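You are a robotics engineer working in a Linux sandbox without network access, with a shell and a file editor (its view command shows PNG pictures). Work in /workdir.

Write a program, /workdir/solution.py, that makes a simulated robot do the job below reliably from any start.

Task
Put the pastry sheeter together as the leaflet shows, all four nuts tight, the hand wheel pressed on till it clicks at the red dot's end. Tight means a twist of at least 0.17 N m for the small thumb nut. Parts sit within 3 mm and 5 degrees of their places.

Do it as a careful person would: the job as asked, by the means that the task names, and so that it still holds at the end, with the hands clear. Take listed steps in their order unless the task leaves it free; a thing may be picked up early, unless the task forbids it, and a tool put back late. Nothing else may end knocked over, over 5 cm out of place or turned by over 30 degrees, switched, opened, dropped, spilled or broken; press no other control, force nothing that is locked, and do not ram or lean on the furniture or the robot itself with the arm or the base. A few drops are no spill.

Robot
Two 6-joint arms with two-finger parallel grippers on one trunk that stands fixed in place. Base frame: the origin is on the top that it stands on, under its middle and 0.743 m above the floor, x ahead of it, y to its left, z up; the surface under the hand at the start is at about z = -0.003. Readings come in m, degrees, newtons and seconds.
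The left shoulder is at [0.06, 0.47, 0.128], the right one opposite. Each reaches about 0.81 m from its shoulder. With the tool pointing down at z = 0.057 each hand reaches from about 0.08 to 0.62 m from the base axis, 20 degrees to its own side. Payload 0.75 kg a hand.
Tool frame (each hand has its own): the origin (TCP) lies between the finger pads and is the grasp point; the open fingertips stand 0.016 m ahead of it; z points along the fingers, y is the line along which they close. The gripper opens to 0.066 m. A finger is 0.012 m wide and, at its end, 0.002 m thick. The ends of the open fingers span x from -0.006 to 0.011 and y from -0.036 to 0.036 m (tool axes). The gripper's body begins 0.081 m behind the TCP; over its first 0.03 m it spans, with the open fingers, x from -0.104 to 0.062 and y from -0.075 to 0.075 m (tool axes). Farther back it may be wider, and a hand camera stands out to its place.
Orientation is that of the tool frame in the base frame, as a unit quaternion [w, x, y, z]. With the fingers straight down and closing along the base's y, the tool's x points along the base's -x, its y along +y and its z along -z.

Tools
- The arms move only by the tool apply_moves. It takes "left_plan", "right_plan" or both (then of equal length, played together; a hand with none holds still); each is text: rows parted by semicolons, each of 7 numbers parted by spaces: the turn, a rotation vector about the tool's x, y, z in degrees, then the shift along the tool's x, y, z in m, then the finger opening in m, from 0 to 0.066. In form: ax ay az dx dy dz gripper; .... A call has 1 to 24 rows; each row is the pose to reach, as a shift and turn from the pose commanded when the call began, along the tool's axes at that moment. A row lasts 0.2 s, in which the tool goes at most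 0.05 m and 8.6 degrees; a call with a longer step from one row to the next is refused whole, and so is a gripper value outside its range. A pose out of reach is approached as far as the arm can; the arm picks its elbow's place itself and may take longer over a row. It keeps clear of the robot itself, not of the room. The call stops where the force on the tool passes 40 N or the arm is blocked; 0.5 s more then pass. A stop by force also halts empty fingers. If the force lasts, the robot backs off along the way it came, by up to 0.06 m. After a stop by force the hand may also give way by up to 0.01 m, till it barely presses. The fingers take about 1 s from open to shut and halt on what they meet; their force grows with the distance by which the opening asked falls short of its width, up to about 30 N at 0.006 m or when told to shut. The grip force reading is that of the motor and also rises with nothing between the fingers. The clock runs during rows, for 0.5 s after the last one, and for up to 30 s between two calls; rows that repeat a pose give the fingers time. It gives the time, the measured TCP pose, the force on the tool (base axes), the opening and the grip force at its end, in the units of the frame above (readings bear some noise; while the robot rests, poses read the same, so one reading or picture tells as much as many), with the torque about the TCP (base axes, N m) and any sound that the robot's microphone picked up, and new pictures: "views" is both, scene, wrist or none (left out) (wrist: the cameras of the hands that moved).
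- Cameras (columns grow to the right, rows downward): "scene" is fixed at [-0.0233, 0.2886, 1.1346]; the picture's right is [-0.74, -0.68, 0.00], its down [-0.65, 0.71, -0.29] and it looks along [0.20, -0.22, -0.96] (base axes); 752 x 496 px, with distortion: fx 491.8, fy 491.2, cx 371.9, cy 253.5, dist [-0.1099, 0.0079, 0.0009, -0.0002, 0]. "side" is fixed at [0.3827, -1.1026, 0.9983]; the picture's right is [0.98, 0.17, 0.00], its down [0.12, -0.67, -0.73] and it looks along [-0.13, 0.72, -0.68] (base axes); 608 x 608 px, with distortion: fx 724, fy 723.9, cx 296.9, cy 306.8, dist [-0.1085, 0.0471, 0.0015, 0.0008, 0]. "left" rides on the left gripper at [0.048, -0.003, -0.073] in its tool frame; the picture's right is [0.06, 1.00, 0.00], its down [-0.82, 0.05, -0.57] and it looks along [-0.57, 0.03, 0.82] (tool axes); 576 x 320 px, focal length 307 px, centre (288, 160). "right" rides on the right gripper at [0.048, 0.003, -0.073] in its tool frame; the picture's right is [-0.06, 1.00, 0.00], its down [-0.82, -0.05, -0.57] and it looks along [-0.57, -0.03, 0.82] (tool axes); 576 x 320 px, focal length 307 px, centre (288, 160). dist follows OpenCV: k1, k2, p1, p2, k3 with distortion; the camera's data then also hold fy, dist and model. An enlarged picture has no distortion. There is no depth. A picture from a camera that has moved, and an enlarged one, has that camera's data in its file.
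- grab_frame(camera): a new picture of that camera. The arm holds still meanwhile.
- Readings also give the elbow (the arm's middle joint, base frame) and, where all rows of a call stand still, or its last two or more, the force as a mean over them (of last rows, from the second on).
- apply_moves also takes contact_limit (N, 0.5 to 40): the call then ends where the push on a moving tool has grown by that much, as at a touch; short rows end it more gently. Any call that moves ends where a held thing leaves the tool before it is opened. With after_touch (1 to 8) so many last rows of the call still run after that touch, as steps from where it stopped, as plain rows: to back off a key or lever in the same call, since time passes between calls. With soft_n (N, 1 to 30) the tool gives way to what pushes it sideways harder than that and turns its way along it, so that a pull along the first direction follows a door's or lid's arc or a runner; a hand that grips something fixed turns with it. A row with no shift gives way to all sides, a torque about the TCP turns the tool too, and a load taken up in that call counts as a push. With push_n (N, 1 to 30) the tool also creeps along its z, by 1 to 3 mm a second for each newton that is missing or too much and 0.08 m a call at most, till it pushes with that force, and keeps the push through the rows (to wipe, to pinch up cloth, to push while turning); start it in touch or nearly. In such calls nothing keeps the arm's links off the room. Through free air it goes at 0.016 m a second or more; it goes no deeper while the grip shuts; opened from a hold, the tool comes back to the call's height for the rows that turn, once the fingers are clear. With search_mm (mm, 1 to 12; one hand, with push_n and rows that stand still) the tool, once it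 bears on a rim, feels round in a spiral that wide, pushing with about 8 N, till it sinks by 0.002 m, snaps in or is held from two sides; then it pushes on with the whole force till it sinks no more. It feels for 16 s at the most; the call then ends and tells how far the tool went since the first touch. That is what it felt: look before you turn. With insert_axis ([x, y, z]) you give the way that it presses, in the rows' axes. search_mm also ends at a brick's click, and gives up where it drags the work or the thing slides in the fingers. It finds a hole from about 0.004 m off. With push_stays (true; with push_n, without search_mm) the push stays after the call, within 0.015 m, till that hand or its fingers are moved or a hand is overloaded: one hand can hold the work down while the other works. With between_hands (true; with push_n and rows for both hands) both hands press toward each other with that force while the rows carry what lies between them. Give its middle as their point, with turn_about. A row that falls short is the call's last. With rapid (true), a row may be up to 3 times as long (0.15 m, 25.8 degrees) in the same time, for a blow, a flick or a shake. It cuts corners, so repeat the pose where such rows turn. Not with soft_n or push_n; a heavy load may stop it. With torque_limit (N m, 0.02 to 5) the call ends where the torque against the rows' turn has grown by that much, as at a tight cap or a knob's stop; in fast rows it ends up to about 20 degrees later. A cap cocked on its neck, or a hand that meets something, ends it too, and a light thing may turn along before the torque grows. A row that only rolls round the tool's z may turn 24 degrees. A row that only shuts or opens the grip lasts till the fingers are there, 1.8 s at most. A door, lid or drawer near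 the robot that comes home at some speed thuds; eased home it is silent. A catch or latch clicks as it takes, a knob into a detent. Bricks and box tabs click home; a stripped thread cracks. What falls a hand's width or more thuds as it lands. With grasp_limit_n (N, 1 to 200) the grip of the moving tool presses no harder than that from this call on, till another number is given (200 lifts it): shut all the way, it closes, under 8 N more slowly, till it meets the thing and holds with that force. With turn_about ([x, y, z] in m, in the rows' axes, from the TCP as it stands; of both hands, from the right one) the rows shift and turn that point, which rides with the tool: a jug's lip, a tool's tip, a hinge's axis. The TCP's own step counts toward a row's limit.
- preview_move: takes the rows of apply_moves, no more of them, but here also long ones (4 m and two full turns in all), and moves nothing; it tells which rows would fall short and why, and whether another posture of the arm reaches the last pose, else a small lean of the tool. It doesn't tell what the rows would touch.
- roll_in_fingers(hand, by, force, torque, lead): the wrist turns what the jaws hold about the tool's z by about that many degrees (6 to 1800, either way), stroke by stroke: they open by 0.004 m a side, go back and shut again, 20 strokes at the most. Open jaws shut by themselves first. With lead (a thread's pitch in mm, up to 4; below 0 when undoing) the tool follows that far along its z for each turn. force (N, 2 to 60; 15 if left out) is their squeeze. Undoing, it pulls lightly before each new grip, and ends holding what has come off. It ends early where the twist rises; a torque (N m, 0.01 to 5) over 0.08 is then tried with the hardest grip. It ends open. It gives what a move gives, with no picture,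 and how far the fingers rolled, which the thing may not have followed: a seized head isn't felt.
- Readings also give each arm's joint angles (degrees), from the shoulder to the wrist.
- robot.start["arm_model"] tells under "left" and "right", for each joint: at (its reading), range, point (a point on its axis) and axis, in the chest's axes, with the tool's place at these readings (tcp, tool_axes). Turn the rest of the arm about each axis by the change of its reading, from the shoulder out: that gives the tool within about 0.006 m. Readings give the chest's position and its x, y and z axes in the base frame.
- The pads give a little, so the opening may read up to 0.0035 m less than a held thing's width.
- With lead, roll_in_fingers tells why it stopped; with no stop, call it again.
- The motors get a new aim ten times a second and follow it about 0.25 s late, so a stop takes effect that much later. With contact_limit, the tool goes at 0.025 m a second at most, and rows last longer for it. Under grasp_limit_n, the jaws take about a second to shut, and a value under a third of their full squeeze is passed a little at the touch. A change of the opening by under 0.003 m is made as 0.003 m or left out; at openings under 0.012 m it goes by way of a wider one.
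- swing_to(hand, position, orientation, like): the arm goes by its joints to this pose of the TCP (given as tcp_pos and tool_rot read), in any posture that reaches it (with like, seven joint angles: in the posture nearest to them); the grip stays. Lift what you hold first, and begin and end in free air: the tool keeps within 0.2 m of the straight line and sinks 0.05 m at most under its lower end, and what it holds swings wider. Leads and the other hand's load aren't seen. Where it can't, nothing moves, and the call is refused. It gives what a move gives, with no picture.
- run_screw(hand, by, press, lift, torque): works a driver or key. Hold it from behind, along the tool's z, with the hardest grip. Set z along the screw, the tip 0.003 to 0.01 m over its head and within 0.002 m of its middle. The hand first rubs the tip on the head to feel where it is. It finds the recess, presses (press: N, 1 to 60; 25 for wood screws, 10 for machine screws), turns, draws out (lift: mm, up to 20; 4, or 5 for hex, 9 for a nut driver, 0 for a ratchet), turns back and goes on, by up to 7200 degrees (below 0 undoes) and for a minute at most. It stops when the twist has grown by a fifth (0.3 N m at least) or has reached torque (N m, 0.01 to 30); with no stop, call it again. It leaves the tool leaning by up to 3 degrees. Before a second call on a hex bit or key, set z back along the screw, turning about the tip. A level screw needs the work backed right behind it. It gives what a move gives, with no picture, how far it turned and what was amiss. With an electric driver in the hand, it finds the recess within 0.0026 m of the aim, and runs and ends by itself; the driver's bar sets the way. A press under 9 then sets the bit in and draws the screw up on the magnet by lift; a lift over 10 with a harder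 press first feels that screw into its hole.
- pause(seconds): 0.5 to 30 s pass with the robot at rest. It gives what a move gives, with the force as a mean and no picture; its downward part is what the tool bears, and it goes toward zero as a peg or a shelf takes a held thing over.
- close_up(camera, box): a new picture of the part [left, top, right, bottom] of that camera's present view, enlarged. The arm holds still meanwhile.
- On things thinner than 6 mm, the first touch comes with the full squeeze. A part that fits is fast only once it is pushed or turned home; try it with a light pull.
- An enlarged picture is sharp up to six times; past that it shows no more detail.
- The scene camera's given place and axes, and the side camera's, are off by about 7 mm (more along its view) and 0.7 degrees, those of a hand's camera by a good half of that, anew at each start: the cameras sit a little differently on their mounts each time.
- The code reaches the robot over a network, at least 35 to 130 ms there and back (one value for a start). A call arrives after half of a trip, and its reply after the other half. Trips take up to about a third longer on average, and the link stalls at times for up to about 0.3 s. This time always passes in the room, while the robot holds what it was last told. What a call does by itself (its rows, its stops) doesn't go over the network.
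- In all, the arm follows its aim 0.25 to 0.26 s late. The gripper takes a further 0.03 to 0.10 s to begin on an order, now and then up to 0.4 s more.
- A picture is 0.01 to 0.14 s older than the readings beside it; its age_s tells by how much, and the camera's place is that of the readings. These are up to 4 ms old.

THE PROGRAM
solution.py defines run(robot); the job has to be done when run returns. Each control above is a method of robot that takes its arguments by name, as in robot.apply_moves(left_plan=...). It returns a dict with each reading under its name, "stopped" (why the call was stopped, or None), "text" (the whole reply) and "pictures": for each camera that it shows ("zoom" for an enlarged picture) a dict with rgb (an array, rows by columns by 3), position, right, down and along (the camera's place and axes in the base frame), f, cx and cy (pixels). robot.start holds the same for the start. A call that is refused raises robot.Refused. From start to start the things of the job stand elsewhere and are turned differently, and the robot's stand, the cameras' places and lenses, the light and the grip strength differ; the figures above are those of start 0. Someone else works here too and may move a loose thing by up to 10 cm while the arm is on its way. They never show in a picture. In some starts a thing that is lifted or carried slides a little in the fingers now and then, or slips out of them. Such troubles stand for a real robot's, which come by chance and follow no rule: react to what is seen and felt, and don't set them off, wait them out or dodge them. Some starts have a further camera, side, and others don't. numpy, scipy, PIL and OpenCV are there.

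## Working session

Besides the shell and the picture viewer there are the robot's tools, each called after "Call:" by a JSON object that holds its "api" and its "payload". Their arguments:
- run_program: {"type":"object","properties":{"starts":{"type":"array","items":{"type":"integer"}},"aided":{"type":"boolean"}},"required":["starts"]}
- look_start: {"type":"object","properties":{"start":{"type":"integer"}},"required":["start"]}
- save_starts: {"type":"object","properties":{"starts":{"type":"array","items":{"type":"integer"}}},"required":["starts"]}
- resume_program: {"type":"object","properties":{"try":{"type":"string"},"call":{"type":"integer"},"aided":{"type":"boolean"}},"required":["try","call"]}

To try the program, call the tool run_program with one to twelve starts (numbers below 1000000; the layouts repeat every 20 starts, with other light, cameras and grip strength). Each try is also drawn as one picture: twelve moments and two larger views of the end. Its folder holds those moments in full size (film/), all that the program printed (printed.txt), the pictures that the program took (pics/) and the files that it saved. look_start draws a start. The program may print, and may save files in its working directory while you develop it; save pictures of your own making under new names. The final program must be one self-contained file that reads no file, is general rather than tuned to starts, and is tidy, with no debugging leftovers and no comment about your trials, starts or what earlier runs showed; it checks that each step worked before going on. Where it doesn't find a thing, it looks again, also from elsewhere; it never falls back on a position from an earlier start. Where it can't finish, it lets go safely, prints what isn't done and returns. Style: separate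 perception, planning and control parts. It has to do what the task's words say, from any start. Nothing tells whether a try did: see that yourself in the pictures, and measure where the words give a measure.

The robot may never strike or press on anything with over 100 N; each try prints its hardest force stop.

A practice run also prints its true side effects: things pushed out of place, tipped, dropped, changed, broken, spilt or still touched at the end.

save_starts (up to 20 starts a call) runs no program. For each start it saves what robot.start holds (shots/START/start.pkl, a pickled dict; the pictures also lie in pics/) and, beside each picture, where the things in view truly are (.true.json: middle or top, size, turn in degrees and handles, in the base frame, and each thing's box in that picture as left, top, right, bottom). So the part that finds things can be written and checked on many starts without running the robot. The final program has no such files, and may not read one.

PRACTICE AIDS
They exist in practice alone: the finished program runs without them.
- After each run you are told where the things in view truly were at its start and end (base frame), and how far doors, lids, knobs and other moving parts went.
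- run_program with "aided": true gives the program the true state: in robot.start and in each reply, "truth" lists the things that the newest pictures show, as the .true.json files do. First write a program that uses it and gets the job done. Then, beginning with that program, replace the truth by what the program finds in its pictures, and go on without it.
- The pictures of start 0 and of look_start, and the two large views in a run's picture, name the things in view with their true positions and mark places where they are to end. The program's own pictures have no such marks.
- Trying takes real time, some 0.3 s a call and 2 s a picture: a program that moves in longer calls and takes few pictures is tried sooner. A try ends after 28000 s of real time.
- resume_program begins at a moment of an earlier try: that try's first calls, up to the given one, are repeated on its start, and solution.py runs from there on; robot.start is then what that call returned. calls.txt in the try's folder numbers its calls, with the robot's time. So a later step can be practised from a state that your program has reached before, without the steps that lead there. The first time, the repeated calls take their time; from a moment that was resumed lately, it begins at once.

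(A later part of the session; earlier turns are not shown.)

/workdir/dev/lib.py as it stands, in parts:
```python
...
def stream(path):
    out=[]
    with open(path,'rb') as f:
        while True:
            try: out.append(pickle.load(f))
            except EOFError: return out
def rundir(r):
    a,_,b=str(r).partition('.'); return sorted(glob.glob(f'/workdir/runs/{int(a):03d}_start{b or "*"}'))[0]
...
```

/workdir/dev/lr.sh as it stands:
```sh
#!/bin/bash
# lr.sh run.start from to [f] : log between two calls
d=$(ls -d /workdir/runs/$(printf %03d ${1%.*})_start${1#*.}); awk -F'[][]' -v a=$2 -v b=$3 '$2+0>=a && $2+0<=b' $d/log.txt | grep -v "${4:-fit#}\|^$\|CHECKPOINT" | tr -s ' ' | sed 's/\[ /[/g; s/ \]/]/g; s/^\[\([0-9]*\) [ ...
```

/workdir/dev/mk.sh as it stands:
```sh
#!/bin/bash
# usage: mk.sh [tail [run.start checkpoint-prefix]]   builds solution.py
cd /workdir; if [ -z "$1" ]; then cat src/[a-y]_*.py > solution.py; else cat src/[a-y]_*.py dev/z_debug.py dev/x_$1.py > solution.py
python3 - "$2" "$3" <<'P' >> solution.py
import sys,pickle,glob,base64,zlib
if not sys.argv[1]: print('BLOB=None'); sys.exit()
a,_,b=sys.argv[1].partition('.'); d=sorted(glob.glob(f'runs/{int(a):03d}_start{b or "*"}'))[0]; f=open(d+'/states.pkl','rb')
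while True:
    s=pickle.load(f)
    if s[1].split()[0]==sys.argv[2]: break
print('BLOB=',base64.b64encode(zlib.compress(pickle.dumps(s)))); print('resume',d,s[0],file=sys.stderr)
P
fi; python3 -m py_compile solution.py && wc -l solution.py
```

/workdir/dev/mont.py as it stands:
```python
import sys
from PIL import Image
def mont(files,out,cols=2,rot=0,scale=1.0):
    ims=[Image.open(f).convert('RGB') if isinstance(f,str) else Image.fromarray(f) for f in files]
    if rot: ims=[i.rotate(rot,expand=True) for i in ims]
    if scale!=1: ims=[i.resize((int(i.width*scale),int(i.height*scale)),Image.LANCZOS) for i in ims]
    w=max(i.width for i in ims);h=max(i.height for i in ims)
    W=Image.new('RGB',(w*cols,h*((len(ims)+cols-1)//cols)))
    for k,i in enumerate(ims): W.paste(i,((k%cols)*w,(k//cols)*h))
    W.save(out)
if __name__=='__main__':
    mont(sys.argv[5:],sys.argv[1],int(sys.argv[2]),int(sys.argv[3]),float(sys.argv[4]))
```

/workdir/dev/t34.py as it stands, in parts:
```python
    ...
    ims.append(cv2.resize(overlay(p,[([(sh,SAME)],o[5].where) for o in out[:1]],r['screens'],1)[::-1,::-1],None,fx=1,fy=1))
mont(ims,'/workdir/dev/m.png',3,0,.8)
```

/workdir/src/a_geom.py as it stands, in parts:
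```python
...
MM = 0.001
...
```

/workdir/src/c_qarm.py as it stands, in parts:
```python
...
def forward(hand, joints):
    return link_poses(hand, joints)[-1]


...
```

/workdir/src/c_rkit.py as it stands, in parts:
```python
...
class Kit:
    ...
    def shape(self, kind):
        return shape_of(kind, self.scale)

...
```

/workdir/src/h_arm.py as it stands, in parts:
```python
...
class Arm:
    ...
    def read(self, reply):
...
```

```bash
cd /workdir && cat > dev/t35.py <<'E'
exec(open('/workdir/dev/lib.py').read())
np.set_printoptions(precision=2,linewidth=200)
for a in sys.argv[1:]:
    for c,h,s,g,r,n,F,t,se,l,ex in stream(rundir(a)+'/moves.pkl'):
        d=g-s
        if np.abs(d).max()<25: print(c,h[0],n,'d',d[:5],'err',(r-g)[:5],'lag',l[1:3],l[4:5],'mm',((forward(h,r)-forward(h,g))[:3,3]/MM).round(1))
E
python3 dev/t35.py 50.33 47.33 | tr -s ' ' | sed 's/\[ /[/g; s/0\./\./g'
```

```text
1710 r 5 d [1.8 -4.48 21.88 -.4 -13.55] err [-1.12 .45 -.73 -.01 .13] lag [-.33 -.06] [.05] mm [3.4 -1.7 2.6]
1716 r 3 d [.4 -3.92 4.31 .15 -3.92] err [-.36 -.06 -.23 -.08 .26] lag [-.82 .06] [-.1] mm [.8 -1.4 1.2]
1718 r 1 d [.51 .85 -.37 -.03 .4 ] err [-.23 .41 -.3 .04 .06] lag [-.46 -.67] [.15] mm [1.5 -.5 -.4]
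1720 r 4 d [.59 1.27 3.55 .23 -5.06] err [-.41 -.09 .02 -.04 .02] lag [-.07 -.01] [.03] mm [.2 -1.5 .3]
1722 r 2 d [.57 1.31 1.21 .09 -2.25] err [-.12 .3 -.1 -.11 .1 ] lag [-.44 .11] [-.05] mm [.1 -.7 -.6]
1724 r 1 d [.23 -.35 .03 .01 .15] err [-.15 .23 -.07 -.03 .24] lag [-1.26 -.32] [-.07] mm [-.4 -.6 -.2]
1727 r 4 d [-. -3.85 -2.67 -.13 6.45] err [.04 -.15 -.03 -.36 -.12] lag [-.88 -.83] [.25] mm [.6 -1.1 .2]
1737 r 1 d [-.23 .09 .66 .16 -.9 ] err [.04 .2 .52 .08 -.25] lag [-.87 -.57] [-.09] mm [-1.1 -. -5.1]
1740 r 2 d [-.13 -.19 -.43 .12 .11] err [.03 -.59 -.14 .15 -.54] lag [-1.97 -1.11] [.42] mm [1.6 1.9 7.9]
1743 r 2 d [-.03 .33 .69 .06 .05] err [.06 .9 -.5 -.12 .67] lag [-1.5 .34] [-.75] mm [-1.5 -.4 -7.4]
1746 r 3 d [.12 -1.87 6.49 .75 -5.23] err [.12 .3 -1.13 .06 .59] lag [-2.85 1.06] [-.73] mm [-.1 2.2 3.3]
1749 r 1 d [-.19 -.23 1.03 .14 -.56] err [.2 .03 -.53 -.08 .3 ] lag [-2.65 .66] [-.57] mm [-.9 1.9 2.5]
1752 r 3 d [-.04 -.8 3.66 .53 -2.51] err [.08 -.36 -.31 .02 .39] lag [-2.25 .52] [-.71] mm [-.7 .9 5.5]
1755 r 2 d [-.09 .64 -.29 -.33 .3 ] err [.08 -.52 .57 -.03 -.43] lag [-.25 -1.37] [.2] mm [-.5 .4 2.4]
1758 r 1 d [-.13 .13 .33 .39 -.31] err [.11 -.06 1.56 .02 -.78] lag [-.63 -1.37] [.46] mm [-3. -1.2 -8.2]
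1761 r 2 d [-.13 -.04 -1.29 .21 .42] err [.05 .01 .54 -.09 -.06] lag [-1.59 -1.55] [.01] mm [-1.7 -.9 -3.5]
1764 r 1 d [-.03 -.09 -.46 .02 .05] err [.03 -.31 .4 .1 -.3 ] lag [-2.16 -1.5 ] [.18] mm [-.3 .2 1.2]
1767 r 1 d [-.01 .48 -.62 -.04 .36] err [-.03 .11 -.15 -.04 .17] lag [-.76 -.99] [-.22] mm [.1 -.3 -.5]
1786 r 10 d [-1.06 -3.66 -2.58 -.92 5.78] err [.07 -.61 .8 -.19 -.68] lag [-1.71 -1.93] [.61] mm [-.3 -.4 1.6]
1710 r 5 d [1.83 -4.61 21.91 -.4 -13.46] err [-1.03 .76 -.98 .03 .53] lag [-.72 .21] [-.29] mm [3.1 -1.4 3.3]
1716 r 3 d [.49 -3.52 4.09 .25 -3.56] err [-.27 .11 -.34 -.1 .46] lag [-1.09 .23] [-.3] mm [.7 -1.2 1.3]
1718 r 5 d [.62 2.09 3.14 .31 -5.05] err [.03 -.19 -.12 -.23 -.04] lag [. .14] [.04] mm [1. -.6 .8]
1720 r 3 d [.21 1.25 1.5 .22 -2.38] err [-.08 .01 .09 -.11 -.11] lag [-.15 -.02] [.12] mm [-.2 -.7 -.5]
1722 r 1 d [1.51 -1.42 .56 -1.21 -.51] err [-.29 -.11 -.01 -.03 .03] lag [-.84 .05] [-.01] mm [.3 -1. .4]
1724 r 1 d [-.65 -.57 .75 1.07 -.89] err [.01 .12 -.17 .08 .09] lag [-1.04 .22] [-.07] mm [.7 .4 .2]
1727 r 4 d [. -3.85 -2.78 -.16 6.57] err [-.02 -.01 .04 -.21 -.13] lag [-.89 -.88] [.28] mm [.2 -.8 -.4]
1737 r 1 d [-.24 .28 .21 .83 -.24] err [-.14 -.08 .46 .12 -.23] lag [-.61 -.46] [.04] mm [.6 -1.2 -1.5]
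1740 r 5 d [.2 -1.28 6.41 .8 -4.86] err [.19 -.29 -.21 .11 .33] lag [-2.2 .08] [-.45] mm [-1.8 1.7 4.4]
1743 r 1 d [-.21 .44 -.05 .01 -.17] err [.19 -.08 .01 -.07 -.04] lag [-.51 -.62] [-.16] mm [-1.2 1.4 .8]
1746 r 2 d [-.02 -.96 3.67 .45 -2.5 ] err [.07 .37 -1.32 -.3 .66] lag [-2.75 1.24] [-.85] mm [1.3 1.2 3.1]
1749 r 1 d [-.02 .15 .15 -.25 .38] err [.07 .12 .22 .16 .32] lag [-.76 -.08] [-.47] mm [-2.5 -.1 -2.5]
1752 r 1 d [-.12 -.55 .7 .26 -1.04] err [-.19 -.3 .73 .25 -.36] lag [-2.17 -.64] [-.] mm [.4 -1.7 -.6]
1755 r 1 d [.14 .13 -.32 -. -.04] err [-.12 -.06 .17 -.06 .03] lag [-.55 -1.25] [-.26] mm [.5 -1.4 -.5]
1758 r 1 d [.11 .05 -.06 .19 -.13] err [-.03 -.11 .23 -.02 -.23] lag [-1.4 -.8] [-.07] mm [.5 -.3 -.1]
```

```bash
cd /workdir && dev/mk.sh go; df -h /workdir | tail -1; du -sh runs
```

```text
3186 solution.py
/dev/vda        252G  6.4G   75G   8% /
4.8G	runs
```

Call:
{"api": "run_program", "payload": {"starts": [36,37,38,39,40,41,42,43,44,45], "aided": true}}

```text
start 36: the program ran to its end; ended at 2626 s after 1501 calls; force stops 0; side effects: none; picture: runs/051_start36/film.png
truly, at the start (base frame, m): sheeter frame middle [0.334, 0.002, 0.057], turned -91.0 degrees; flour pan middle [0.47, -0.057, 0.0], turned 90.0 degrees; brass bearing middle [0.218, -0.283, 0.002], turned -131.0 degrees; brass bearing middle [0.14, -0.203, 0.002], turned 63.0 degrees; blue gap block middle [0.139, -0.299, 0.013], turned -51.0 degrees; blue gap block middle [0.332, -0.422, 0.013], turned -105.0 degrees; black bearing middle [0.333, -0.184, 0.006], turned -167.0 degrees; black bearing middle [0.276, -0.174, 0.006], turned 106.0 degrees; steel drive roller middle [0.194, 0.287, 0.017], turned -10.0 degrees; white upper roller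 middle [0.262, 0.285, 0.017], turned -10.0 degrees; clamp bar middle [0.448, -0.2, -0.001], turned 3.0 degrees; feed board middle [0.464, 0.283, 0.018], turned -140.0 degrees; clamp bar middle [0.372, -0.52, -0.001], turned 137.0 degrees; feed board middle [0.597, 0.371, 0.018], turned 107.0 degrees; finger guard middle [0.213, -0.08, 0.017], turned -78.0 degrees; small thumb nut middle [0.365, -0.313, 0.002], turned 168.0 degrees
truly, at the end (base frame, m): sheeter frame middle [0.334, 0.002, 0.057], turned -91.0 degrees; flour pan middle [0.333, 0.004, 0.014], turned 89.0 degrees; brass bearing middle [0.333, -0.082, 0.032], turned 89.0 degrees; blue gap block middle [0.335, 0.086, 0.06], turned -91.0 degrees; blue gap block middle [0.333, -0.082, 0.06], turned -90.0 degrees; black bearing middle [0.335, 0.086, 0.091], turned 89.0 degrees; steel drive roller middle [0.334, -0.006, 0.041], turned -1.0 degrees; white upper roller middle [0.335, 0.003, 0.079], turned 179.0 degrees; clamp bar middle [0.333, -0.081, 0.109], turned 89.0 degrees; feed board middle [0.381, 0.001, 0.032], turned 89.0 degrees; clamp bar middle [0.335, 0.086, 0.109], turned 89.0 degrees; feed board middle [0.286, 0.003, 0.032], turned -91.0 degrees; finger guard middle [0.304, 0.002, 0.086], turned 89.0 degrees; small thumb nut middle [0.361, 0.085, 0.122], turned -99.0 degrees; small thumb nut middle [0.309, 0.086, 0.122], turned -99.0 degrees; small thumb nut middle [0.358, -0.082, 0.122], turned 113.0 degrees
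The sheeter is put together.

start 37: the program ran to its end; ended at 2670 s after 1703 calls; force stops 0; side effects: none; picture: runs/051_start37/film.png
truly, at the start (base frame, m): sheeter frame middle [0.391, 0.054, 0.059], turned -78.0 degrees; flour pan middle [0.43, 0.345, 0.002], turned -129.0 degrees; brass bearing middle [0.474, -0.163, 0.004], turned 149.0 degrees; brass bearing middle [0.575, -0.375, 0.004], turned -110.0 degrees; blue gap block middle [0.21, -0.294, 0.015], turned -11.0 degrees; blue gap block middle [0.403, -0.127, 0.015], turned 18.0 degrees; black bearing middle [0.4, -0.2, 0.007], turned 30.0 degrees; black bearing middle [0.187, -0.035, 0.007], turned 90.0 degrees; steel drive roller middle [0.231, 0.359, 0.019], turned -12.0 degrees; white upper roller middle [0.301, 0.355, 0.019], turned 168.0 degrees; clamp bar middle [0.324, -0.158, 0.0], turned -165.0 degrees; feed board middle [0.641, 0.191, 0.02], turned -149.0 degrees; clamp bar middle [0.099, -0.056, 0.0], turned -171.0 degrees; feed board middle [0.569, 0.35, 0.02], turned 75.0 degrees; finger guard middle [0.199, 0.068, 0.019], turned -70.0 degrees; small thumb nut middle [0.235, -0.228, 0.003], turned -175.0 degrees
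truly, at the end (base frame, m): sheeter frame middle [0.391, 0.054, 0.059], turned -78.0 degrees; flour pan middle [0.389, 0.054, 0.016], turned 102.0 degrees; brass bearing middle [0.409, -0.028, 0.034], turned 103.0 degrees; brass bearing middle [0.373, 0.137, 0.034], turned 102.0 degrees; blue gap block middle [0.373, 0.137, 0.062], turned -78.0 degrees; blue gap block middle [0.409, -0.028, 0.062], turned 102.0 degrees; black bearing middle [0.409, -0.028, 0.094], turned -78.0 degrees; black bearing middle [0.373, 0.137, 0.094], turned 102.0 degrees; steel drive roller middle [0.393, 0.046, 0.043], turned 13.0 degrees; white upper roller middle [0.391, 0.054, 0.081], turned 12.0 degrees; clamp bar middle [0.374, 0.136, 0.112], turned 102.0 degrees; feed board middle [0.344, 0.043, 0.034], turned -78.0 degrees; clamp bar middle [0.408, -0.028, 0.112], turned 102.0 degrees; feed board middle [0.438, 0.064, 0.034], turned -78.0 degrees; finger guard middle [0.36, 0.048, 0.088], turned -78.0 degrees; small thumb nut middle [0.398, 0.142, 0.124], turned 16.0 degrees
The sheeter is put together.

start 38: the program ran to its end; ended at 2611 s after 1623 calls; force stops 0; side effects: none; picture: runs/051_start38/film.png
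truly, at the start (base frame, m): sheeter frame middle [0.36, 0.089, 0.059], turned 90.0 degrees; flour pan middle [0.411, 0.291, 0.002], turned -103.0 degrees; brass bearing middle [0.227, -0.402, 0.004], turned -141.0 degrees; brass bearing middle [0.133, -0.122, 0.004], turned 47.0 degrees; blue gap block middle [0.282, -0.349, 0.015], turned -94.0 degrees; blue gap block middle [0.123, -0.021, 0.015], turned -20.0 degrees; black bearing middle [0.477, -0.138, 0.007], turned -19.0 degrees; black bearing middle [0.301, -0.193, 0.007], turned -51.0 degrees; steel drive roller middle [0.209, 0.337, 0.019], turned -32.0 degrees; white upper roller middle [0.271, 0.31, 0.019], turned -32.0 degrees; clamp bar middle [0.32, -0.104, 0.0], turned 131.0 degrees; feed board middle [0.549, 0.232, 0.02], turned -21.0 degrees; clamp bar middle [0.488, -0.035, 0.0], turned 168.0 degrees; feed board middle [0.542, 0.388, 0.02], turned 157.0 degrees; finger guard middle [0.197, 0.023, 0.018], turned -109.0 degrees; small thumb nut middle [0.298, -0.253, 0.003], turned 180.0 degrees
truly, at the end (base frame, m): sheeter frame middle [0.361, 0.087, 0.059], turned 90.0 degrees; flour pan middle [0.361, 0.088, 0.016], turned 90.0 degrees; brass bearing middle [0.361, 0.003, 0.034], turned 90.0 degrees; brass bearing middle [0.362, 0.171, 0.034], turned 89.0 degrees; blue gap block middle [0.362, 0.171, 0.062], turned 89.0 degrees; blue gap block middle [0.361, 0.003, 0.062], turned 90.0 degrees; black bearing middle [0.362, 0.171, 0.093], turned -91.0 degrees; black bearing middle [0.361, 0.003, 0.093], turned 90.0 degrees; steel drive roller middle [0.362, 0.096, 0.042], turned 179.0 degrees; white upper roller middle [0.361, 0.088, 0.081], turned 179.0 degrees; clamp bar middle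 [0.363, 0.171, 0.111], turned -90.0 degrees; feed board middle [0.313, 0.089, 0.034], turned -90.0 degrees; clamp bar middle [0.36, 0.003, 0.111], turned 89.0 degrees; feed board middle [0.41, 0.087, 0.034], turned -91.0 degrees; finger guard middle [0.391, 0.088, 0.088], turned -90.0 degrees; small thumb nut middle [0.386, 0.003, 0.123], turned -161.0 degrees
The sheeter is put together.

start 39: the program ran to its end; ended at 2518 s after 1530 calls; force stops 0; side effects: none; picture: runs/051_start39/film.png
truly, at the start (base frame, m): sheeter frame middle [0.355, -0.035, 0.06], turned -5.0 degrees; flour pan middle [0.673, 0.363, 0.006], turned -131.0 degrees; brass bearing middle [0.41, -0.251, 0.008], turned 94.0 degrees; brass bearing middle [0.38, -0.18, 0.008], turned 63.0 degrees; blue gap block middle [0.119, -0.114, 0.018], turned -179.0 degrees; blue gap block middle [0.159, 0.045, 0.018], turned 169.0 degrees; black bearing middle [0.21, -0.287, 0.011], turned 155.0 degrees; black bearing middle [0.139, -0.042, 0.011], turned 147.0 degrees; steel drive roller middle [0.348, 0.2, 0.022], turned -33.0 degrees; white upper roller middle [0.407, 0.174, 0.022], turned -33.0 degrees; clamp bar middle [0.402, -0.363, 0.004], turned -3.0 degrees; feed board middle [0.559, 0.194, 0.023], turned -72.0 degrees; clamp bar middle [0.469, -0.189, 0.004], turned 165.0 degrees; feed board middle [0.451, 0.381, 0.023], turned -32.0 degrees; finger guard middle [0.224, 0.022, 0.022], turned -97.0 degrees; small thumb nut middle [0.313, -0.213, 0.007], turned 71.0 degrees
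truly, at the end (base frame, m): sheeter frame middle [0.354, -0.035, 0.06], turned -5.0 degrees; flour pan middle [0.354, -0.034, 0.019], turned -5.0 degrees; brass bearing middle [0.275, -0.028, 0.036], turned -5.0 degrees; brass bearing middle [0.434, -0.042, 0.036], turned 175.0 degrees; blue gap block middle [0.275, -0.028, 0.063], turned 175.0 degrees; blue gap block middle [0.434, -0.042, 0.063], turned 175.0 degrees; black bearing middle [0.275, -0.028, 0.093], turned 175.0 degrees; black bearing middle [0.434, -0.042, 0.093], turned -5.0 degrees; steel drive roller middle [0.362, -0.036, 0.044], turned -95.0 degrees; white upper roller middle [0.354, -0.035, 0.081], turned -95.0 degrees; clamp bar middle [0.275, -0.029, 0.11], turned -5.0 degrees; feed board middle [0.351, -0.081, 0.036], turned -5.0 degrees; clamp bar middle [0.433, -0.042, 0.11], turned 175.0 degrees; feed board middle [0.359, 0.01, 0.036], turned -5.0 degrees; finger guard middle [0.352, -0.064, 0.088], turned -5.0 degrees; small thumb nut middle [0.432, -0.066, 0.122], turned 73.0 degrees
The sheeter is put together.

start 40: the program ran to its end; ended at 414 s after 268 calls; force stops 0; side effects: sh pan is still touched; picture: runs/051_start40/film.png
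truly, at the start (base frame, m): sheeter frame middle [0.304, 0.019, 0.057], turned 77.0 degrees; flour pan middle [0.368, 0.251, 0.003], turned 101.0 degrees; brass bearing middle [0.403, -0.157, 0.005], turned -148.0 degrees; brass bearing middle [0.226, -0.429, 0.005], turned -28.0 degrees; blue gap block middle [0.141, -0.154, 0.015], turned 168.0 degrees; blue gap block middle [0.263, -0.53, 0.015], turned 116.0 degrees; black bearing middle [0.543, -0.331, 0.008], turned 10.0 degrees; black bearing middle [0.407, -0.314, 0.008], turned 71.0 degrees; steel drive roller middle [0.111, 0.271, 0.019], turned -34.0 degrees; white upper roller middle [0.171, 0.242, 0.019], turned 146.0 degrees; clamp bar middle [0.307, -0.167, 0.002], turned -83.0 degrees; feed board middle [0.48, 0.247, 0.02], turned 91.0 degrees; clamp bar middle [0.461, -0.159, 0.002], turned -179.0 degrees; feed board middle [0.362, 0.475, 0.02], turned -165.0 degrees; finger guard middle [0.141, -0.023, 0.019], turned -101.0 degrees; small thumb nut middle [0.335, -0.232, 0.004], turned -125.0 degrees
truly, at the end (base frame, m): sheeter frame middle [0.304, 0.019, 0.057], turned 77.0 degrees; flour pan middle [0.176, 0.002, 0.138], turned -90.0 degrees; brass bearing middle [0.403, -0.157, 0.005], turned -148.0 degrees; brass bearing middle [0.226, -0.429, 0.005], turned -28.0 degrees; blue gap block middle [0.141, -0.154, 0.015], turned 168.0 degrees; blue gap block middle [0.263, -0.53, 0.015], turned 116.0 degrees; black bearing middle [0.543, -0.331, 0.008], turned 10.0 degrees; black bearing middle [0.407, -0.314, 0.008], turned 71.0 degrees; steel drive roller middle [0.111, 0.271, 0.019], turned -34.0 degrees; white upper roller middle [0.171, 0.242, 0.019], turned 146.0 degrees; clamp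 bar middle [0.307, -0.167, 0.002], turned -83.0 degrees; feed board middle [0.48, 0.247, 0.02], turned 91.0 degrees; clamp bar middle [0.461, -0.159, 0.002], turned -179.0 degrees; feed board middle [0.362, 0.475, 0.02], turned -165.0 degrees; finger guard middle [0.141, -0.023, 0.019], turned -101.0 degrees; small thumb nut middle [0.335, -0.232, 0.004], turned -125.0 degrees

start 41: the program ran to its end; ended at 2883 s after 1771 calls; force stops 0; side effects: none; picture: runs/051_start41/film.png
truly, at the start (base frame, m): sheeter frame middle [0.367, 0.045, 0.055], turned -95.0 degrees; flour pan middle [0.399, 0.253, -0.003], turned -116.0 degrees; brass bearing middle [0.109, -0.15, -0.001], turned 117.0 degrees; brass bearing middle [0.311, -0.362, -0.001], turned 164.0 degrees; blue gap block middle [0.253, -0.225, 0.01], turned 7.0 degrees; blue gap block middle [0.356, -0.101, 0.01], turned -111.0 degrees; black bearing middle [0.447, -0.291, 0.002], turned -157.0 degrees; black bearing middle [0.456, -0.138, 0.002], turned -164.0 degrees; steel drive roller middle [0.178, 0.279, 0.014], turned 25.0 degrees; white upper roller middle [0.238, 0.318, 0.014], turned -155.0 degrees; clamp bar middle [0.387, -0.442, -0.005], turned 156.0 degrees; feed board middle [0.578, 0.25, 0.015], turned 103.0 degrees; clamp bar middle [0.485, -0.055, -0.005], turned 154.0 degrees; feed board middle [0.59, 0.414, 0.015], turned -18.0 degrees; finger guard middle [0.194, -0.032, 0.014], turned -103.0 degrees; small thumb nut middle [0.448, -0.208, -0.002], turned -105.0 degrees
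truly, at the end (base frame, m): sheeter frame middle [0.367, 0.045, 0.055], turned -95.0 degrees; flour pan middle [0.368, 0.045, 0.011], turned 84.0 degrees; brass bearing middle [0.36, -0.039, 0.029], turned 85.0 degrees; brass bearing middle [0.375, 0.131, 0.029], turned 85.0 degrees; blue gap block middle [0.375, 0.131, 0.058], turned -95.0 degrees; blue gap block middle [0.36, -0.039, 0.058], turned 85.0 degrees; black bearing middle [0.375, 0.13, 0.089], turned -95.0 degrees; black bearing middle [0.36, -0.039, 0.089], turned 85.0 degrees; steel drive roller middle [0.366, 0.037, 0.038], turned -5.0 degrees; white upper roller middle [0.367, 0.046, 0.077], turned -5.0 degrees; clamp bar middle [0.359, -0.04, 0.107], turned -95.0 degrees; feed board middle [0.416, 0.041, 0.029], turned 85.0 degrees; clamp bar middle [0.375, 0.13, 0.107], turned -95.0 degrees; feed board middle [0.319, 0.05, 0.029], turned -95.0 degrees; finger guard middle [0.336, 0.048, 0.084], turned 85.0 degrees; small thumb nut middle [0.349, 0.133, 0.121], turned -117.0 degrees
The sheeter is put together.

start 42: the program ran to its end; ended at 2458 s after 1492 calls; force stops 0; side effects: none; picture: runs/051_start42/film.png
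truly, at the start (base frame, m): sheeter frame middle [0.231, 0.03, 0.057], turned -90.0 degrees; flour pan middle [-0.048, 0.152, 0.003], turned -37.0 degrees; brass bearing middle [0.026, -0.091, 0.005], turned 126.0 degrees; brass bearing middle [0.354, -0.073, 0.005], turned -93.0 degrees; blue gap block middle [0.006, -0.174, 0.015], turned 25.0 degrees; blue gap block middle [0.109, -0.092, 0.015], turned 44.0 degrees; black bearing middle [0.337, -0.127, 0.008], turned -75.0 degrees; black bearing middle [0.367, -0.303, 0.008], turned -124.0 degrees; steel drive roller middle [0.16, 0.262, 0.019], turned -8.0 degrees; white upper roller middle [0.224, 0.262, 0.019], turned -8.0 degrees; clamp bar middle [0.178, -0.123, 0.002], turned -61.0 degrees; feed board middle [0.4, 0.254, 0.02], turned -2.0 degrees; clamp bar middle [0.226, -0.253, 0.002], turned -49.0 degrees; feed board middle [0.448, 0.424, 0.02], turned -3.0 degrees; finger guard middle [0.121, 0.051, 0.019], turned -92.0 degrees; small thumb nut middle [0.224, -0.187, 0.004], turned 40.0 degrees
truly, at the end (base frame, m): sheeter frame middle [0.231, 0.03, 0.057], turned -90.0 degrees; flour pan middle [0.232, 0.029, 0.016], turned 90.0 degrees; brass bearing middle [0.23, 0.11, 0.033], turned -90.0 degrees; brass bearing middle [0.232, -0.049, 0.033], turned -89.0 degrees; blue gap block middle [0.23, 0.11, 0.06], turned -90.0 degrees; blue gap block middle [0.232, -0.049, 0.06], turned 91.0 degrees; black bearing middle [0.232, -0.049, 0.089], turned -90.0 degrees; black bearing middle [0.23, 0.109, 0.089], turned 91.0 degrees; steel drive roller middle [0.231, 0.022, 0.041], turned 1.0 degrees; white upper roller middle [0.231, 0.032, 0.077], turned -180.0 degrees; clamp bar middle [0.23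, 0.109, 0.106], turned 91.0 degrees; feed board middle [0.276, 0.031, 0.033], turned 90.0 degrees; clamp bar middle [0.231, -0.048, 0.106], turned 91.0 degrees; feed board middle [0.186, 0.03, 0.033], turned -90.0 degrees; finger guard middle [0.202, 0.03, 0.084], turned -90.0 degrees; small thumb nut middle [0.206, 0.109, 0.118], turned -122.0 degrees
The sheeter is put together.

start 43: the program ran to its end; ended at 3097 s after 2030 calls; force stops 0; side effects: none; picture: runs/051_start43/film.png
truly, at the start (base frame, m): sheeter frame middle [0.384, 0.044, 0.063], turned 167.0 degrees; flour pan middle [0.469, 0.452, 0.0], turned 83.0 degrees; brass bearing middle [0.316, -0.275, 0.003], turned -168.0 degrees; blue gap block middle [0.501, -0.42, 0.014], turned -37.0 degrees; blue gap block middle [0.273, -0.465, 0.014], turned 132.0 degrees; black bearing middle [0.592, -0.341, 0.006], turned 112.0 degrees; black bearing middle [0.118, -0.096, 0.006], turned -169.0 degrees; steel drive roller middle [0.222, 0.355, 0.019], turned 160.0 degrees; white upper roller middle [0.295, 0.339, 0.019], turned 160.0 degrees; clamp bar middle [0.361, -0.144, -0.001], turned 104.0 degrees; feed board middle [0.472, 0.244, 0.02], turned -128.0 degrees; clamp bar middle [0.46, -0.22, -0.001], turned -49.0 degrees; feed board middle [0.6, 0.452, 0.02], turned -140.0 degrees; finger guard middle [0.198, 0.088, 0.019], turned -109.0 degrees; small thumb nut middle [0.37, -0.232, 0.002], turned 96.0 degrees; small thumb nut middle [0.413, -0.317, 0.002], turned 148.0 degrees
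truly, at the end (base frame, m): sheeter frame middle [0.384, 0.044, 0.063], turned 167.0 degrees; flour pan middle [0.385, 0.043, 0.015], turned 167.0 degrees; brass bearing middle [0.474, 0.024, 0.035], turned 167.0 degrees; brass bearing middle [0.295, 0.064, 0.035], turned -13.0 degrees; blue gap block middle [0.295, 0.064, 0.066], turned 167.0 degrees; blue gap block middle [0.474, 0.024, 0.066], turned -13.0 degrees; black bearing middle [0.473, 0.024, 0.1], turned 167.0 degrees; black bearing middle [0.295, 0.064, 0.1], turned 167.0 degrees; steel drive roller middle [0.375, 0.046, 0.044], turned 77.0 degrees; white upper roller middle [0.384, 0.044, 0.086], turned -103.0 degrees; clamp bar middle [0.473, 0.025, 0.119], turned 167.0 degrees; feed board middle [0.372, -0.007, 0.035], turned -13.0 degrees; clamp bar middle [0.295, 0.065, 0.119], turned -13.0 degrees; feed board middle [0.396, 0.095, 0.035], turned 167.0 degrees; finger guard middle [0.392, 0.076, 0.094], turned -13.0 degrees; small thumb nut middle [0.467, -0.004, 0.134], turned 33.0 degrees
The sheeter is put together.

start 44: the program ran to its end; ended at 2792 s after 1829 calls; force stops 0; side effects: none; picture: runs/051_start44/film.png
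truly, at the start (base frame, m): sheeter frame middle [0.358, 0.022, 0.056], turned 84.0 degrees; flour pan middle [0.442, 0.231, -0.002], turned -87.0 degrees; brass bearing middle [0.308, -0.155, 0.001], turned -153.0 degrees; brass bearing middle [0.221, 0.013, 0.001], turned 23.0 degrees; blue gap block middle [0.234, -0.199, 0.011], turned 138.0 degrees; blue gap block middle [0.435, -0.263, 0.011], turned -95.0 degrees; black bearing middle [0.074, -0.221, 0.004], turned 0.0 degrees; black bearing middle [0.474, -0.155, 0.004], turned -161.0 degrees; steel drive roller middle [0.143, 0.293, 0.016], turned -18.0 degrees; white upper roller middle [0.21, 0.281, 0.016], turned -18.0 degrees; clamp bar middle [0.399, -0.202, -0.003], turned -95.0 degrees; feed board middle [0.354, 0.282, 0.017], turned -90.0 degrees; clamp bar middle [0.135, -0.213, -0.003], turned 39.0 degrees; feed board middle [0.527, 0.483, 0.017], turned -31.0 degrees; finger guard middle [0.134, 0.004, 0.015], turned -98.0 degrees; small thumb nut middle [0.413, -0.305, 0.0], turned -6.0 degrees
truly, at the end (base frame, m): sheeter frame middle [0.358, 0.023, 0.056], turned 84.0 degrees; flour pan middle [0.358, 0.024, 0.012], turned 84.0 degrees; brass bearing middle [0.349, -0.062, 0.031], turned 84.0 degrees; brass bearing middle [0.367, 0.106, 0.031], turned -96.0 degrees; blue gap block middle [0.367, 0.107, 0.059], turned -97.0 degrees; blue gap block middle [0.348, -0.061, 0.059], turned 84.0 degrees; black bearing middle [0.348, -0.061, 0.09], turned 84.0 degrees; black bearing middle [0.367, 0.107, 0.09], turned 83.0 degrees; steel drive roller middle [0.359, 0.032, 0.039], turned 174.0 degrees; white upper roller middle [0.357, 0.024, 0.078], turned -6.0 degrees; clamp bar middle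 [0.349, -0.061, 0.108], turned -96.0 degrees; feed board middle [0.406, 0.018, 0.031], turned 84.0 degrees; clamp bar middle [0.366, 0.107, 0.108], turned 84.0 degrees; feed board middle [0.31, 0.027, 0.031], turned 84.0 degrees; finger guard middle [0.388, 0.02, 0.085], turned 84.0 degrees; small thumb nut middle [0.375, -0.064, 0.121], turned -1.0 degrees
Stopped early: no nut could be brought to its place.
Not done: 1 x nut not fitted; 1 x wheel not fitted.

start 45: the program ran to its end; ended at 2740 s after 1655 calls; force stops 0; side effects: none; picture: runs/051_start45/film.png
truly, at the start (base frame, m): sheeter frame middle [0.295, 0.031, 0.06], turned -101.0 degrees; flour pan middle [0.532, 0.327, 0.006], turned 178.0 degrees; brass bearing middle [0.041, -0.212, 0.008], turned 164.0 degrees; brass bearing middle [0.466, 0.042, 0.008], turned -6.0 degrees; blue gap block middle [0.041, -0.092, 0.018], turned -87.0 degrees; blue gap block middle [0.02, -0.322, 0.018], turned -177.0 degrees; black bearing middle [0.272, -0.178, 0.011], turned -19.0 degrees; black bearing middle [0.249, -0.405, 0.011], turned 9.0 degrees; steel drive roller middle [0.237, 0.309, 0.022], turned -21.0 degrees; white upper roller middle [0.302, 0.295, 0.022], turned 159.0 degrees; clamp bar middle [0.346, -0.155, 0.005], turned -104.0 degrees; feed board middle [0.562, 0.193, 0.023], turned 61.0 degrees; clamp bar middle [0.13, -0.197, 0.005], turned -115.0 degrees; feed board middle [0.529, 0.42, 0.023], turned -156.0 degrees; finger guard middle [0.153, 0.029, 0.022], turned -90.0 degrees; small thumb nut middle [0.272, -0.348, 0.007], turned 99.0 degrees
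truly, at the end (base frame, m): sheeter frame middle [0.295, 0.031, 0.06], turned -101.0 degrees; flour pan middle [0.295, 0.032, 0.019], turned 80.0 degrees; brass bearing middle [0.28, -0.047, 0.036], turned 79.0 degrees; blue gap block middle [0.28, -0.047, 0.063], turned -100.0 degrees; blue gap block middle [0.31, 0.109, 0.063], turned 79.0 degrees; black bearing middle [0.28, -0.047, 0.092], turned 79.0 degrees; black bearing middle [0.31, 0.109, 0.092], turned 79.0 degrees; steel drive roller middle [0.293, 0.023, 0.044], turned -11.0 degrees; white upper roller middle [0.295, 0.031, 0.081], turned -11.0 degrees; clamp bar middle [0.28, -0.047, 0.109], turned -101.0 degrees; feed board middle [0.25, 0.04, 0.036], turned 79.0 degrees; clamp bar middle [0.31, 0.109, 0.109], turned 80.0 degrees; feed board middle [0.339, 0.023, 0.036], turned 79.0 degrees; finger guard middle [0.266, 0.036, 0.087], turned -101.0 degrees; small thumb nut middle [0.304, -0.051, 0.121], turned 37.0 degrees; small thumb nut middle [0.285, 0.113, 0.121], turned 73.0 degrees
Not done: a nut is not fast; a nut does not sit right.
```

```bash
cd /workdir; python3 dev/sm.py 51
```

```text
start36 panR:4!e2t2@183 braR:9 T braL:9 bluR:8 T bluL:8 T T T nutL:13 nutR:8 T
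start37 T panL:4!e1t2@210 braR:9 T braL:9 <394 blue block has slipped out of fingers> bluR:10 T bluL:8 T <820 bar has slipped out of fingers> T T <1281 nut has slipped out of fingers> T nutL68:3 wheR:12
start38 braR:8 braL:9 bluL:9 T bluL:10 T <613 board is not where it was> T T T <1412 nut does not go into its place> H wheL:8
start39 T panR:4!e1t2@297 <303 brass bearing is not where it was> braR:6!e20t1@351 <356 hand does not get to where it should press> braR:9 bluL38:9 bluR:9 T nutR22:12 wheR31:10
start40 H <267 there is no free way for arm> <268 there is > <268 there is > T <268 there is > T <268 there is > T <268 there is > T <268 there is > T <268 there is > T <268 there is > T <268 there is > RuntimeError: too many setbacks
start41 <203 brass bearing is not where it was> braR:11 T braL:11 <404 blue block has slipped out of fingers> T bluR:15 T bluL:9 T <811 board has slipped out of fingers> T nutR:13 T T wheR:18
start42 braR:10 T braL:8 bluR:8 T bluL:8 T T <1104 nut has slipped out of fingers> T T wheR:11
start43 braR38:11 braR:10 bluR38:9 bluR23:9 T barR38:11 barR:8 T T nutL:8 <1693 wheel does not go into its place> <1769 wheel do> <1838 wheel do> <1905 OOR> <1934 wheel do> wheR33:14
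start44 panL:4!e1t2@201 braR:11 braL:10 bluR:9 T <451 blue block has slipped out of fingers> T bluL:8 T <723 board is not where it was> T <936 nut has slipped out of fingers> T T <1387 nut has > <1579 nut is no longer on its stud> <1824 no nut could be brought to its place>
start45 H H braR:9 braL:10 bluR:8 T bluL:8 T T T nutL:3!e2t0@1402 T <1451 hand does not get to nut> wheR:8
```

```bash
cd /workdir && cat dev/sm.py | head -30; dev/lr.sh 51.40 150 268 | cut -c1-140 | head -24; echo; dev/lr.sh 51.44 1330 1830 | grep -v "twist\|nut at" | cut -c1-140 | head -90
```

```text
"""sm.py run : one-paragraph summary for each start of a run"""
import sys,glob,re
for d in sorted(glob.glob(f'/workdir/runs/{int(sys.argv[1]):03d}_start{sys.argv[2] if len(sys.argv)>2 else "*"}')):
    out=[]; n=0; L=open(d+'/log.txt').read().split('\n')
    for l in L:
        c=re.match(r'\[(\d+) ',l); c=c and c[1]
        if ' z=' in l: n+=1
        elif 'PLAN' in l:
            m=re.search(r'PLAN (.+): (.+) (left|right) lean (\d+)',l); last=m and f'{m[2][:3]}{m[3][0].upper()}{m[4] if int(m[4])>20 else ""}'; n=0
            if m and m[1] in ('set down','take over'): out.append('T' if m[1][0]=='s' else 'H')
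        elif 'SEATED' in l:
            v=[[float(x) for x in g.split()] for g in re.findall(r'\[([^\]s]+)\]',l)]; e=max(map(abs,v[0][3:])); t=max(map(abs,v[1][:3])) if len(v)>1 and 'nut' not in l else 0
            out.append(f'{last}:{n}'+(f'!e{e:.0f}t{t:.0f}@{c}' if max(e,t)>1.9 else ''))
        elif 'SETBACK' in l: out.append(f'<{c}{l.split("SETBACK")[1].replace(" the "," ")}>')
        elif 'REFUSED' in l or 'out of reach' in l: out.append(f'<{c} {"REFUSED" if "REF" in l else "OOR"}>')
        elif re.match(r'\w+Error',l): out.append(l[:100])
    seen=set(); o2=[]
    for o in out:
        k=re.sub(r'^<\d+','',o)
        o2.append(o[:14]+'>' if o[0]=='<' and k in seen else o); seen.add(k)
    print(d.split('_')[1],' '.join(o for o in o2 if len(sys.argv)>2 or not re.fullmatch(r'[a-z]{3}[LR](2\d|30)?:[1-7]',o)))
152 IDENT nut [410 -211] face 0 [411 -213] T[-33.8 75.2 -.4 -34.7]
155 IDENT brass bearing [222 -426] face 0 [222 -429] T[1.2 -.8 -.4 -.1]
158 IDENT brass bearing [396 -154] face 0 [397 -156] T[1.9 -.7 -.4 .4]
164 IDENT black bearing [537 -326] face 0 [539 -327] T[.3 .1 -.4 .3]
170 IDENT black bearing [401 -310] face 0 [402 -313] T[1.7 -.5 -.4 .3]
173 IDENT bar [454 -156] face 0 [456 -157] T[1.1 .1 .3 .4]
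182 IDENT bar [562 -205] NO
185 IDENT bar [301 -165] face 0 [302 -164] T[-1.1 -.6 .3 .6]
202 IDENT board [514 69] NO
209 IDENT board [525 -260] NO
215 IDENT board [546 -231] NO
232 IDENT board [352 474] face 0 [352 477] T[.5 1 -.3 .1]
233 PLAN pick up: pan left lean 45 drop 0 span 0 at [.36 .25 .01] 1.3s
251 PICKED pan w=42.4/42.8 off [0 -.2 .7 1.5 -.1 -1.6]
251 PLAN take over: pan right lean 64 drop 0 span 0 at [.17 .01 .14] 1.5s
267 PICKED pan w=42.4/42.8 off [.3 .4 .3 -.5 -.1 .1]
267 PLAN seat: pan right lean 8 drop 0 span 0 at [0 0 .01] .1s
267 SETBACK there is no free way for the arm
268 PLAN seat: pan right lean 8 drop 0 span 0 at [0 0 .01] .1s
268 SETBACK there is no free way for the arm
268 PLAN seat: pan right lean 8 drop 0 span 0 at [0 0 .01] .1s
268 SETBACK there is no free way for the arm
268 PLAN set down: pan right lean 8 drop 0 span 0 at [.12 .11 -0] 1.1s
268 SETBACK there is no free way for the arm

1332 > apply_moves stopped in row 5 (right hand): the torque grew by the amount asked; the commanded pose is now the measured one
1336 SEATED nut [-0 -0 -125 0 0 .1] s=.61 ok=1 T[-.6 -51.7 .1 5]
1337 PLAN pick up: nut right lean 30 drop 0 span 0 at [.64 -.35 .01] 47.3s
1364 PICKED nut w=21.4/22.4 off [-0 -1 -0 -3.6 -.1 2.9]
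1364 PLAN set down: nut right lean 59 drop 0 span 0 at [.2 -.09 0] 2.3s
1371 PLAN pick up: nut left lean 52 drop 0 span 0 at [.2 -.08 0] 3.7s
1387 > apply_moves stopped in row 5 (left hand): the held thing left the tool; the commanded pose is now the measured one
1387 SETBACK the nut has slipped out of the fingers
1402 IDENT nut [215 -81] NO
1443 IDENT nut [-99 -107] NO
1449 IDENT nut [-79 -96] NO
1479 PLAN None .0s
1492 IDENT nut [215 -78] face 0 [212 -80] T[-.8 .1 2.1 16.2]
1492 PLAN pick up: nut left lean 7 drop 0 span 0 at [.21 -.08 -.01] .5s
1511 PICKED nut w=22.4/22.4 off [.3 -3.3 .1 1.8 .5 1.3]
1511 PLAN seat: nut left lean 7 drop 0 span 145 at [.08 .03 .12] .1s
1517 WATCH from [-21 249 198]
1522 z=146 err [.2 -.2 -0 -.3 -.9 -.5] F [2 -3 0] slip [-7.5 4 -.4] T[-168.6 -5.8 -26.2 20]
1525 z=131 err [-4 -17.5 -.2 4.1 -1.1 -.3] F [1 0 1] slip [-25.4 6.2 -.1] T[-17.6 -51.2 -11.1 2.1]
1528 z=131 err [-.7 .1 .4 .2 -1.1 -.4] F [4 -2 0] slip [-25.3 6.2 .1] T[-169.1 -5.8 -11.3 19.6]
1531 z=131 err [-.1 .1 .2 .2 1 -1.1] F [-3 2 -1] slip [-25.4 6.2 .3] T[-169.1 -52.8 -1.7 19.8]
1535 z=124 err [-1.3 -5.4 1 .9 -.4 4.8] F [-2 3 0] slip [-3.9 8.4 -2.4] T[-168.9 -51.4 -9.3 44]
1538 z=132 err [1.1 1.2 -.1 -.5 .3 -.5] F [3 -3 0] slip [-29.3 7.5 -1.5] T[-168.6 -51.9 -12.5 2.1]
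1541 z=131 err [.1 .2 -0 -.2 .4 -.1] F [2 0 -1] slip [-29.4 7.4 -.9] T[-168.7 -52.1 -11.7 20]
1545 z=124 err [-1 -.2 -.4 -.8 -.7 5] F [-2 2 1] slip [-3.3 8.2 -2.3] T[-167.9 -51.6 -9.5 -44.6]
1548 z=132 err [1.6 3.9 .1 -.9 -.9 2.1] F [4 -2 -1] slip [-26 8.3 -4] T[-168.5 -5.7 -15.1 19.9]
1551 z=131 err [-1.3 -.6 -.1 .6 .3 -3] F [0 -1 -2] slip [-27.3 6.9 -1.1] T[-169.4 -52.2 -8.8 2.1]
1554 z=131 err [-.8 -.4 .2 -1.2 .3 -1.5] F [-2 2 -2] slip [-27.6 6.8 -.4] T[-167.7 -52.2 -1.3 19.8]
1557 z=131 err [-.2 -.5 -.1 -.3 -.3 -.2] F [-4 2 0] slip [-27.6 6.7 -.4] T[-168.6 -51.5 -11.6 2.1]
1561 z=124 err [-.4 .7 -.2 -.7 .8 2.2] F [-3 2 2] slip [-27.5 6.7 -.4] T[-168.7 -52.7 -6.7 -44.8]
1562 > apply_moves stopped in row 14 (left hand): the torque grew by the amount asked; the commanded pose is now the measured one
1579 SETBACK the nut is no longer on its stud
1620 IDENT nut [440 83] NO
1642 IDENT nut [-99 -107] NO
1649 IDENT nut [51 35] NO
1667 PLAN None .0s
1720 IDENT nut [-99 -107] NO
1727 IDENT nut [51 32] NO
1745 PLAN None .0s
1799 IDENT nut [-101 -107] NO
1806 IDENT nut [51 35] NO
1824 PLAN None .0s
1824 SETBACK no nut could be brought to its place
1825 END ['1 x nut not fitted', '1 x wheel not fitted']
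```

```bash
cd /workdir && cat > dev/ends.py <<'E'
"""ends.py run [starts] : montage of end pictures"""
import sys,glob,cv2,numpy as np
sys.path.insert(0,'/workdir/dev'); from mont import mont
ims=[]
for d in sorted(glob.glob(f'/workdir/runs/{int(sys.argv[1]):03d}_start*')):
    s=d.split('start')[1]
    if sys.argv[2:] and s not in sys.argv[2:]: continue
    for f in sorted(glob.glob(d+'/end_*.jpg'))[::-1][:2 if sys.argv[2:] else 1]:
        im=cv2.imread(f)[...,::-1]; k=min(420/im.shape[1],330/im.shape[0]); im=cv2.resize(im,None,fx=k,fy=k,interpolation=cv2.INTER_AREA)
        c=np.zeros((330,420,3),np.uint8); c[:im.shape[0],:im.shape[1]]=im; cv2.putText(c,s,(5,28),0,1,(255,255,0),2); ims.append(c)
mont(ims,'/workdir/dev/m.png',min(4,len(ims)),0,.9)
E
python3 dev/ends.py 51
```

```text
(no output)
```

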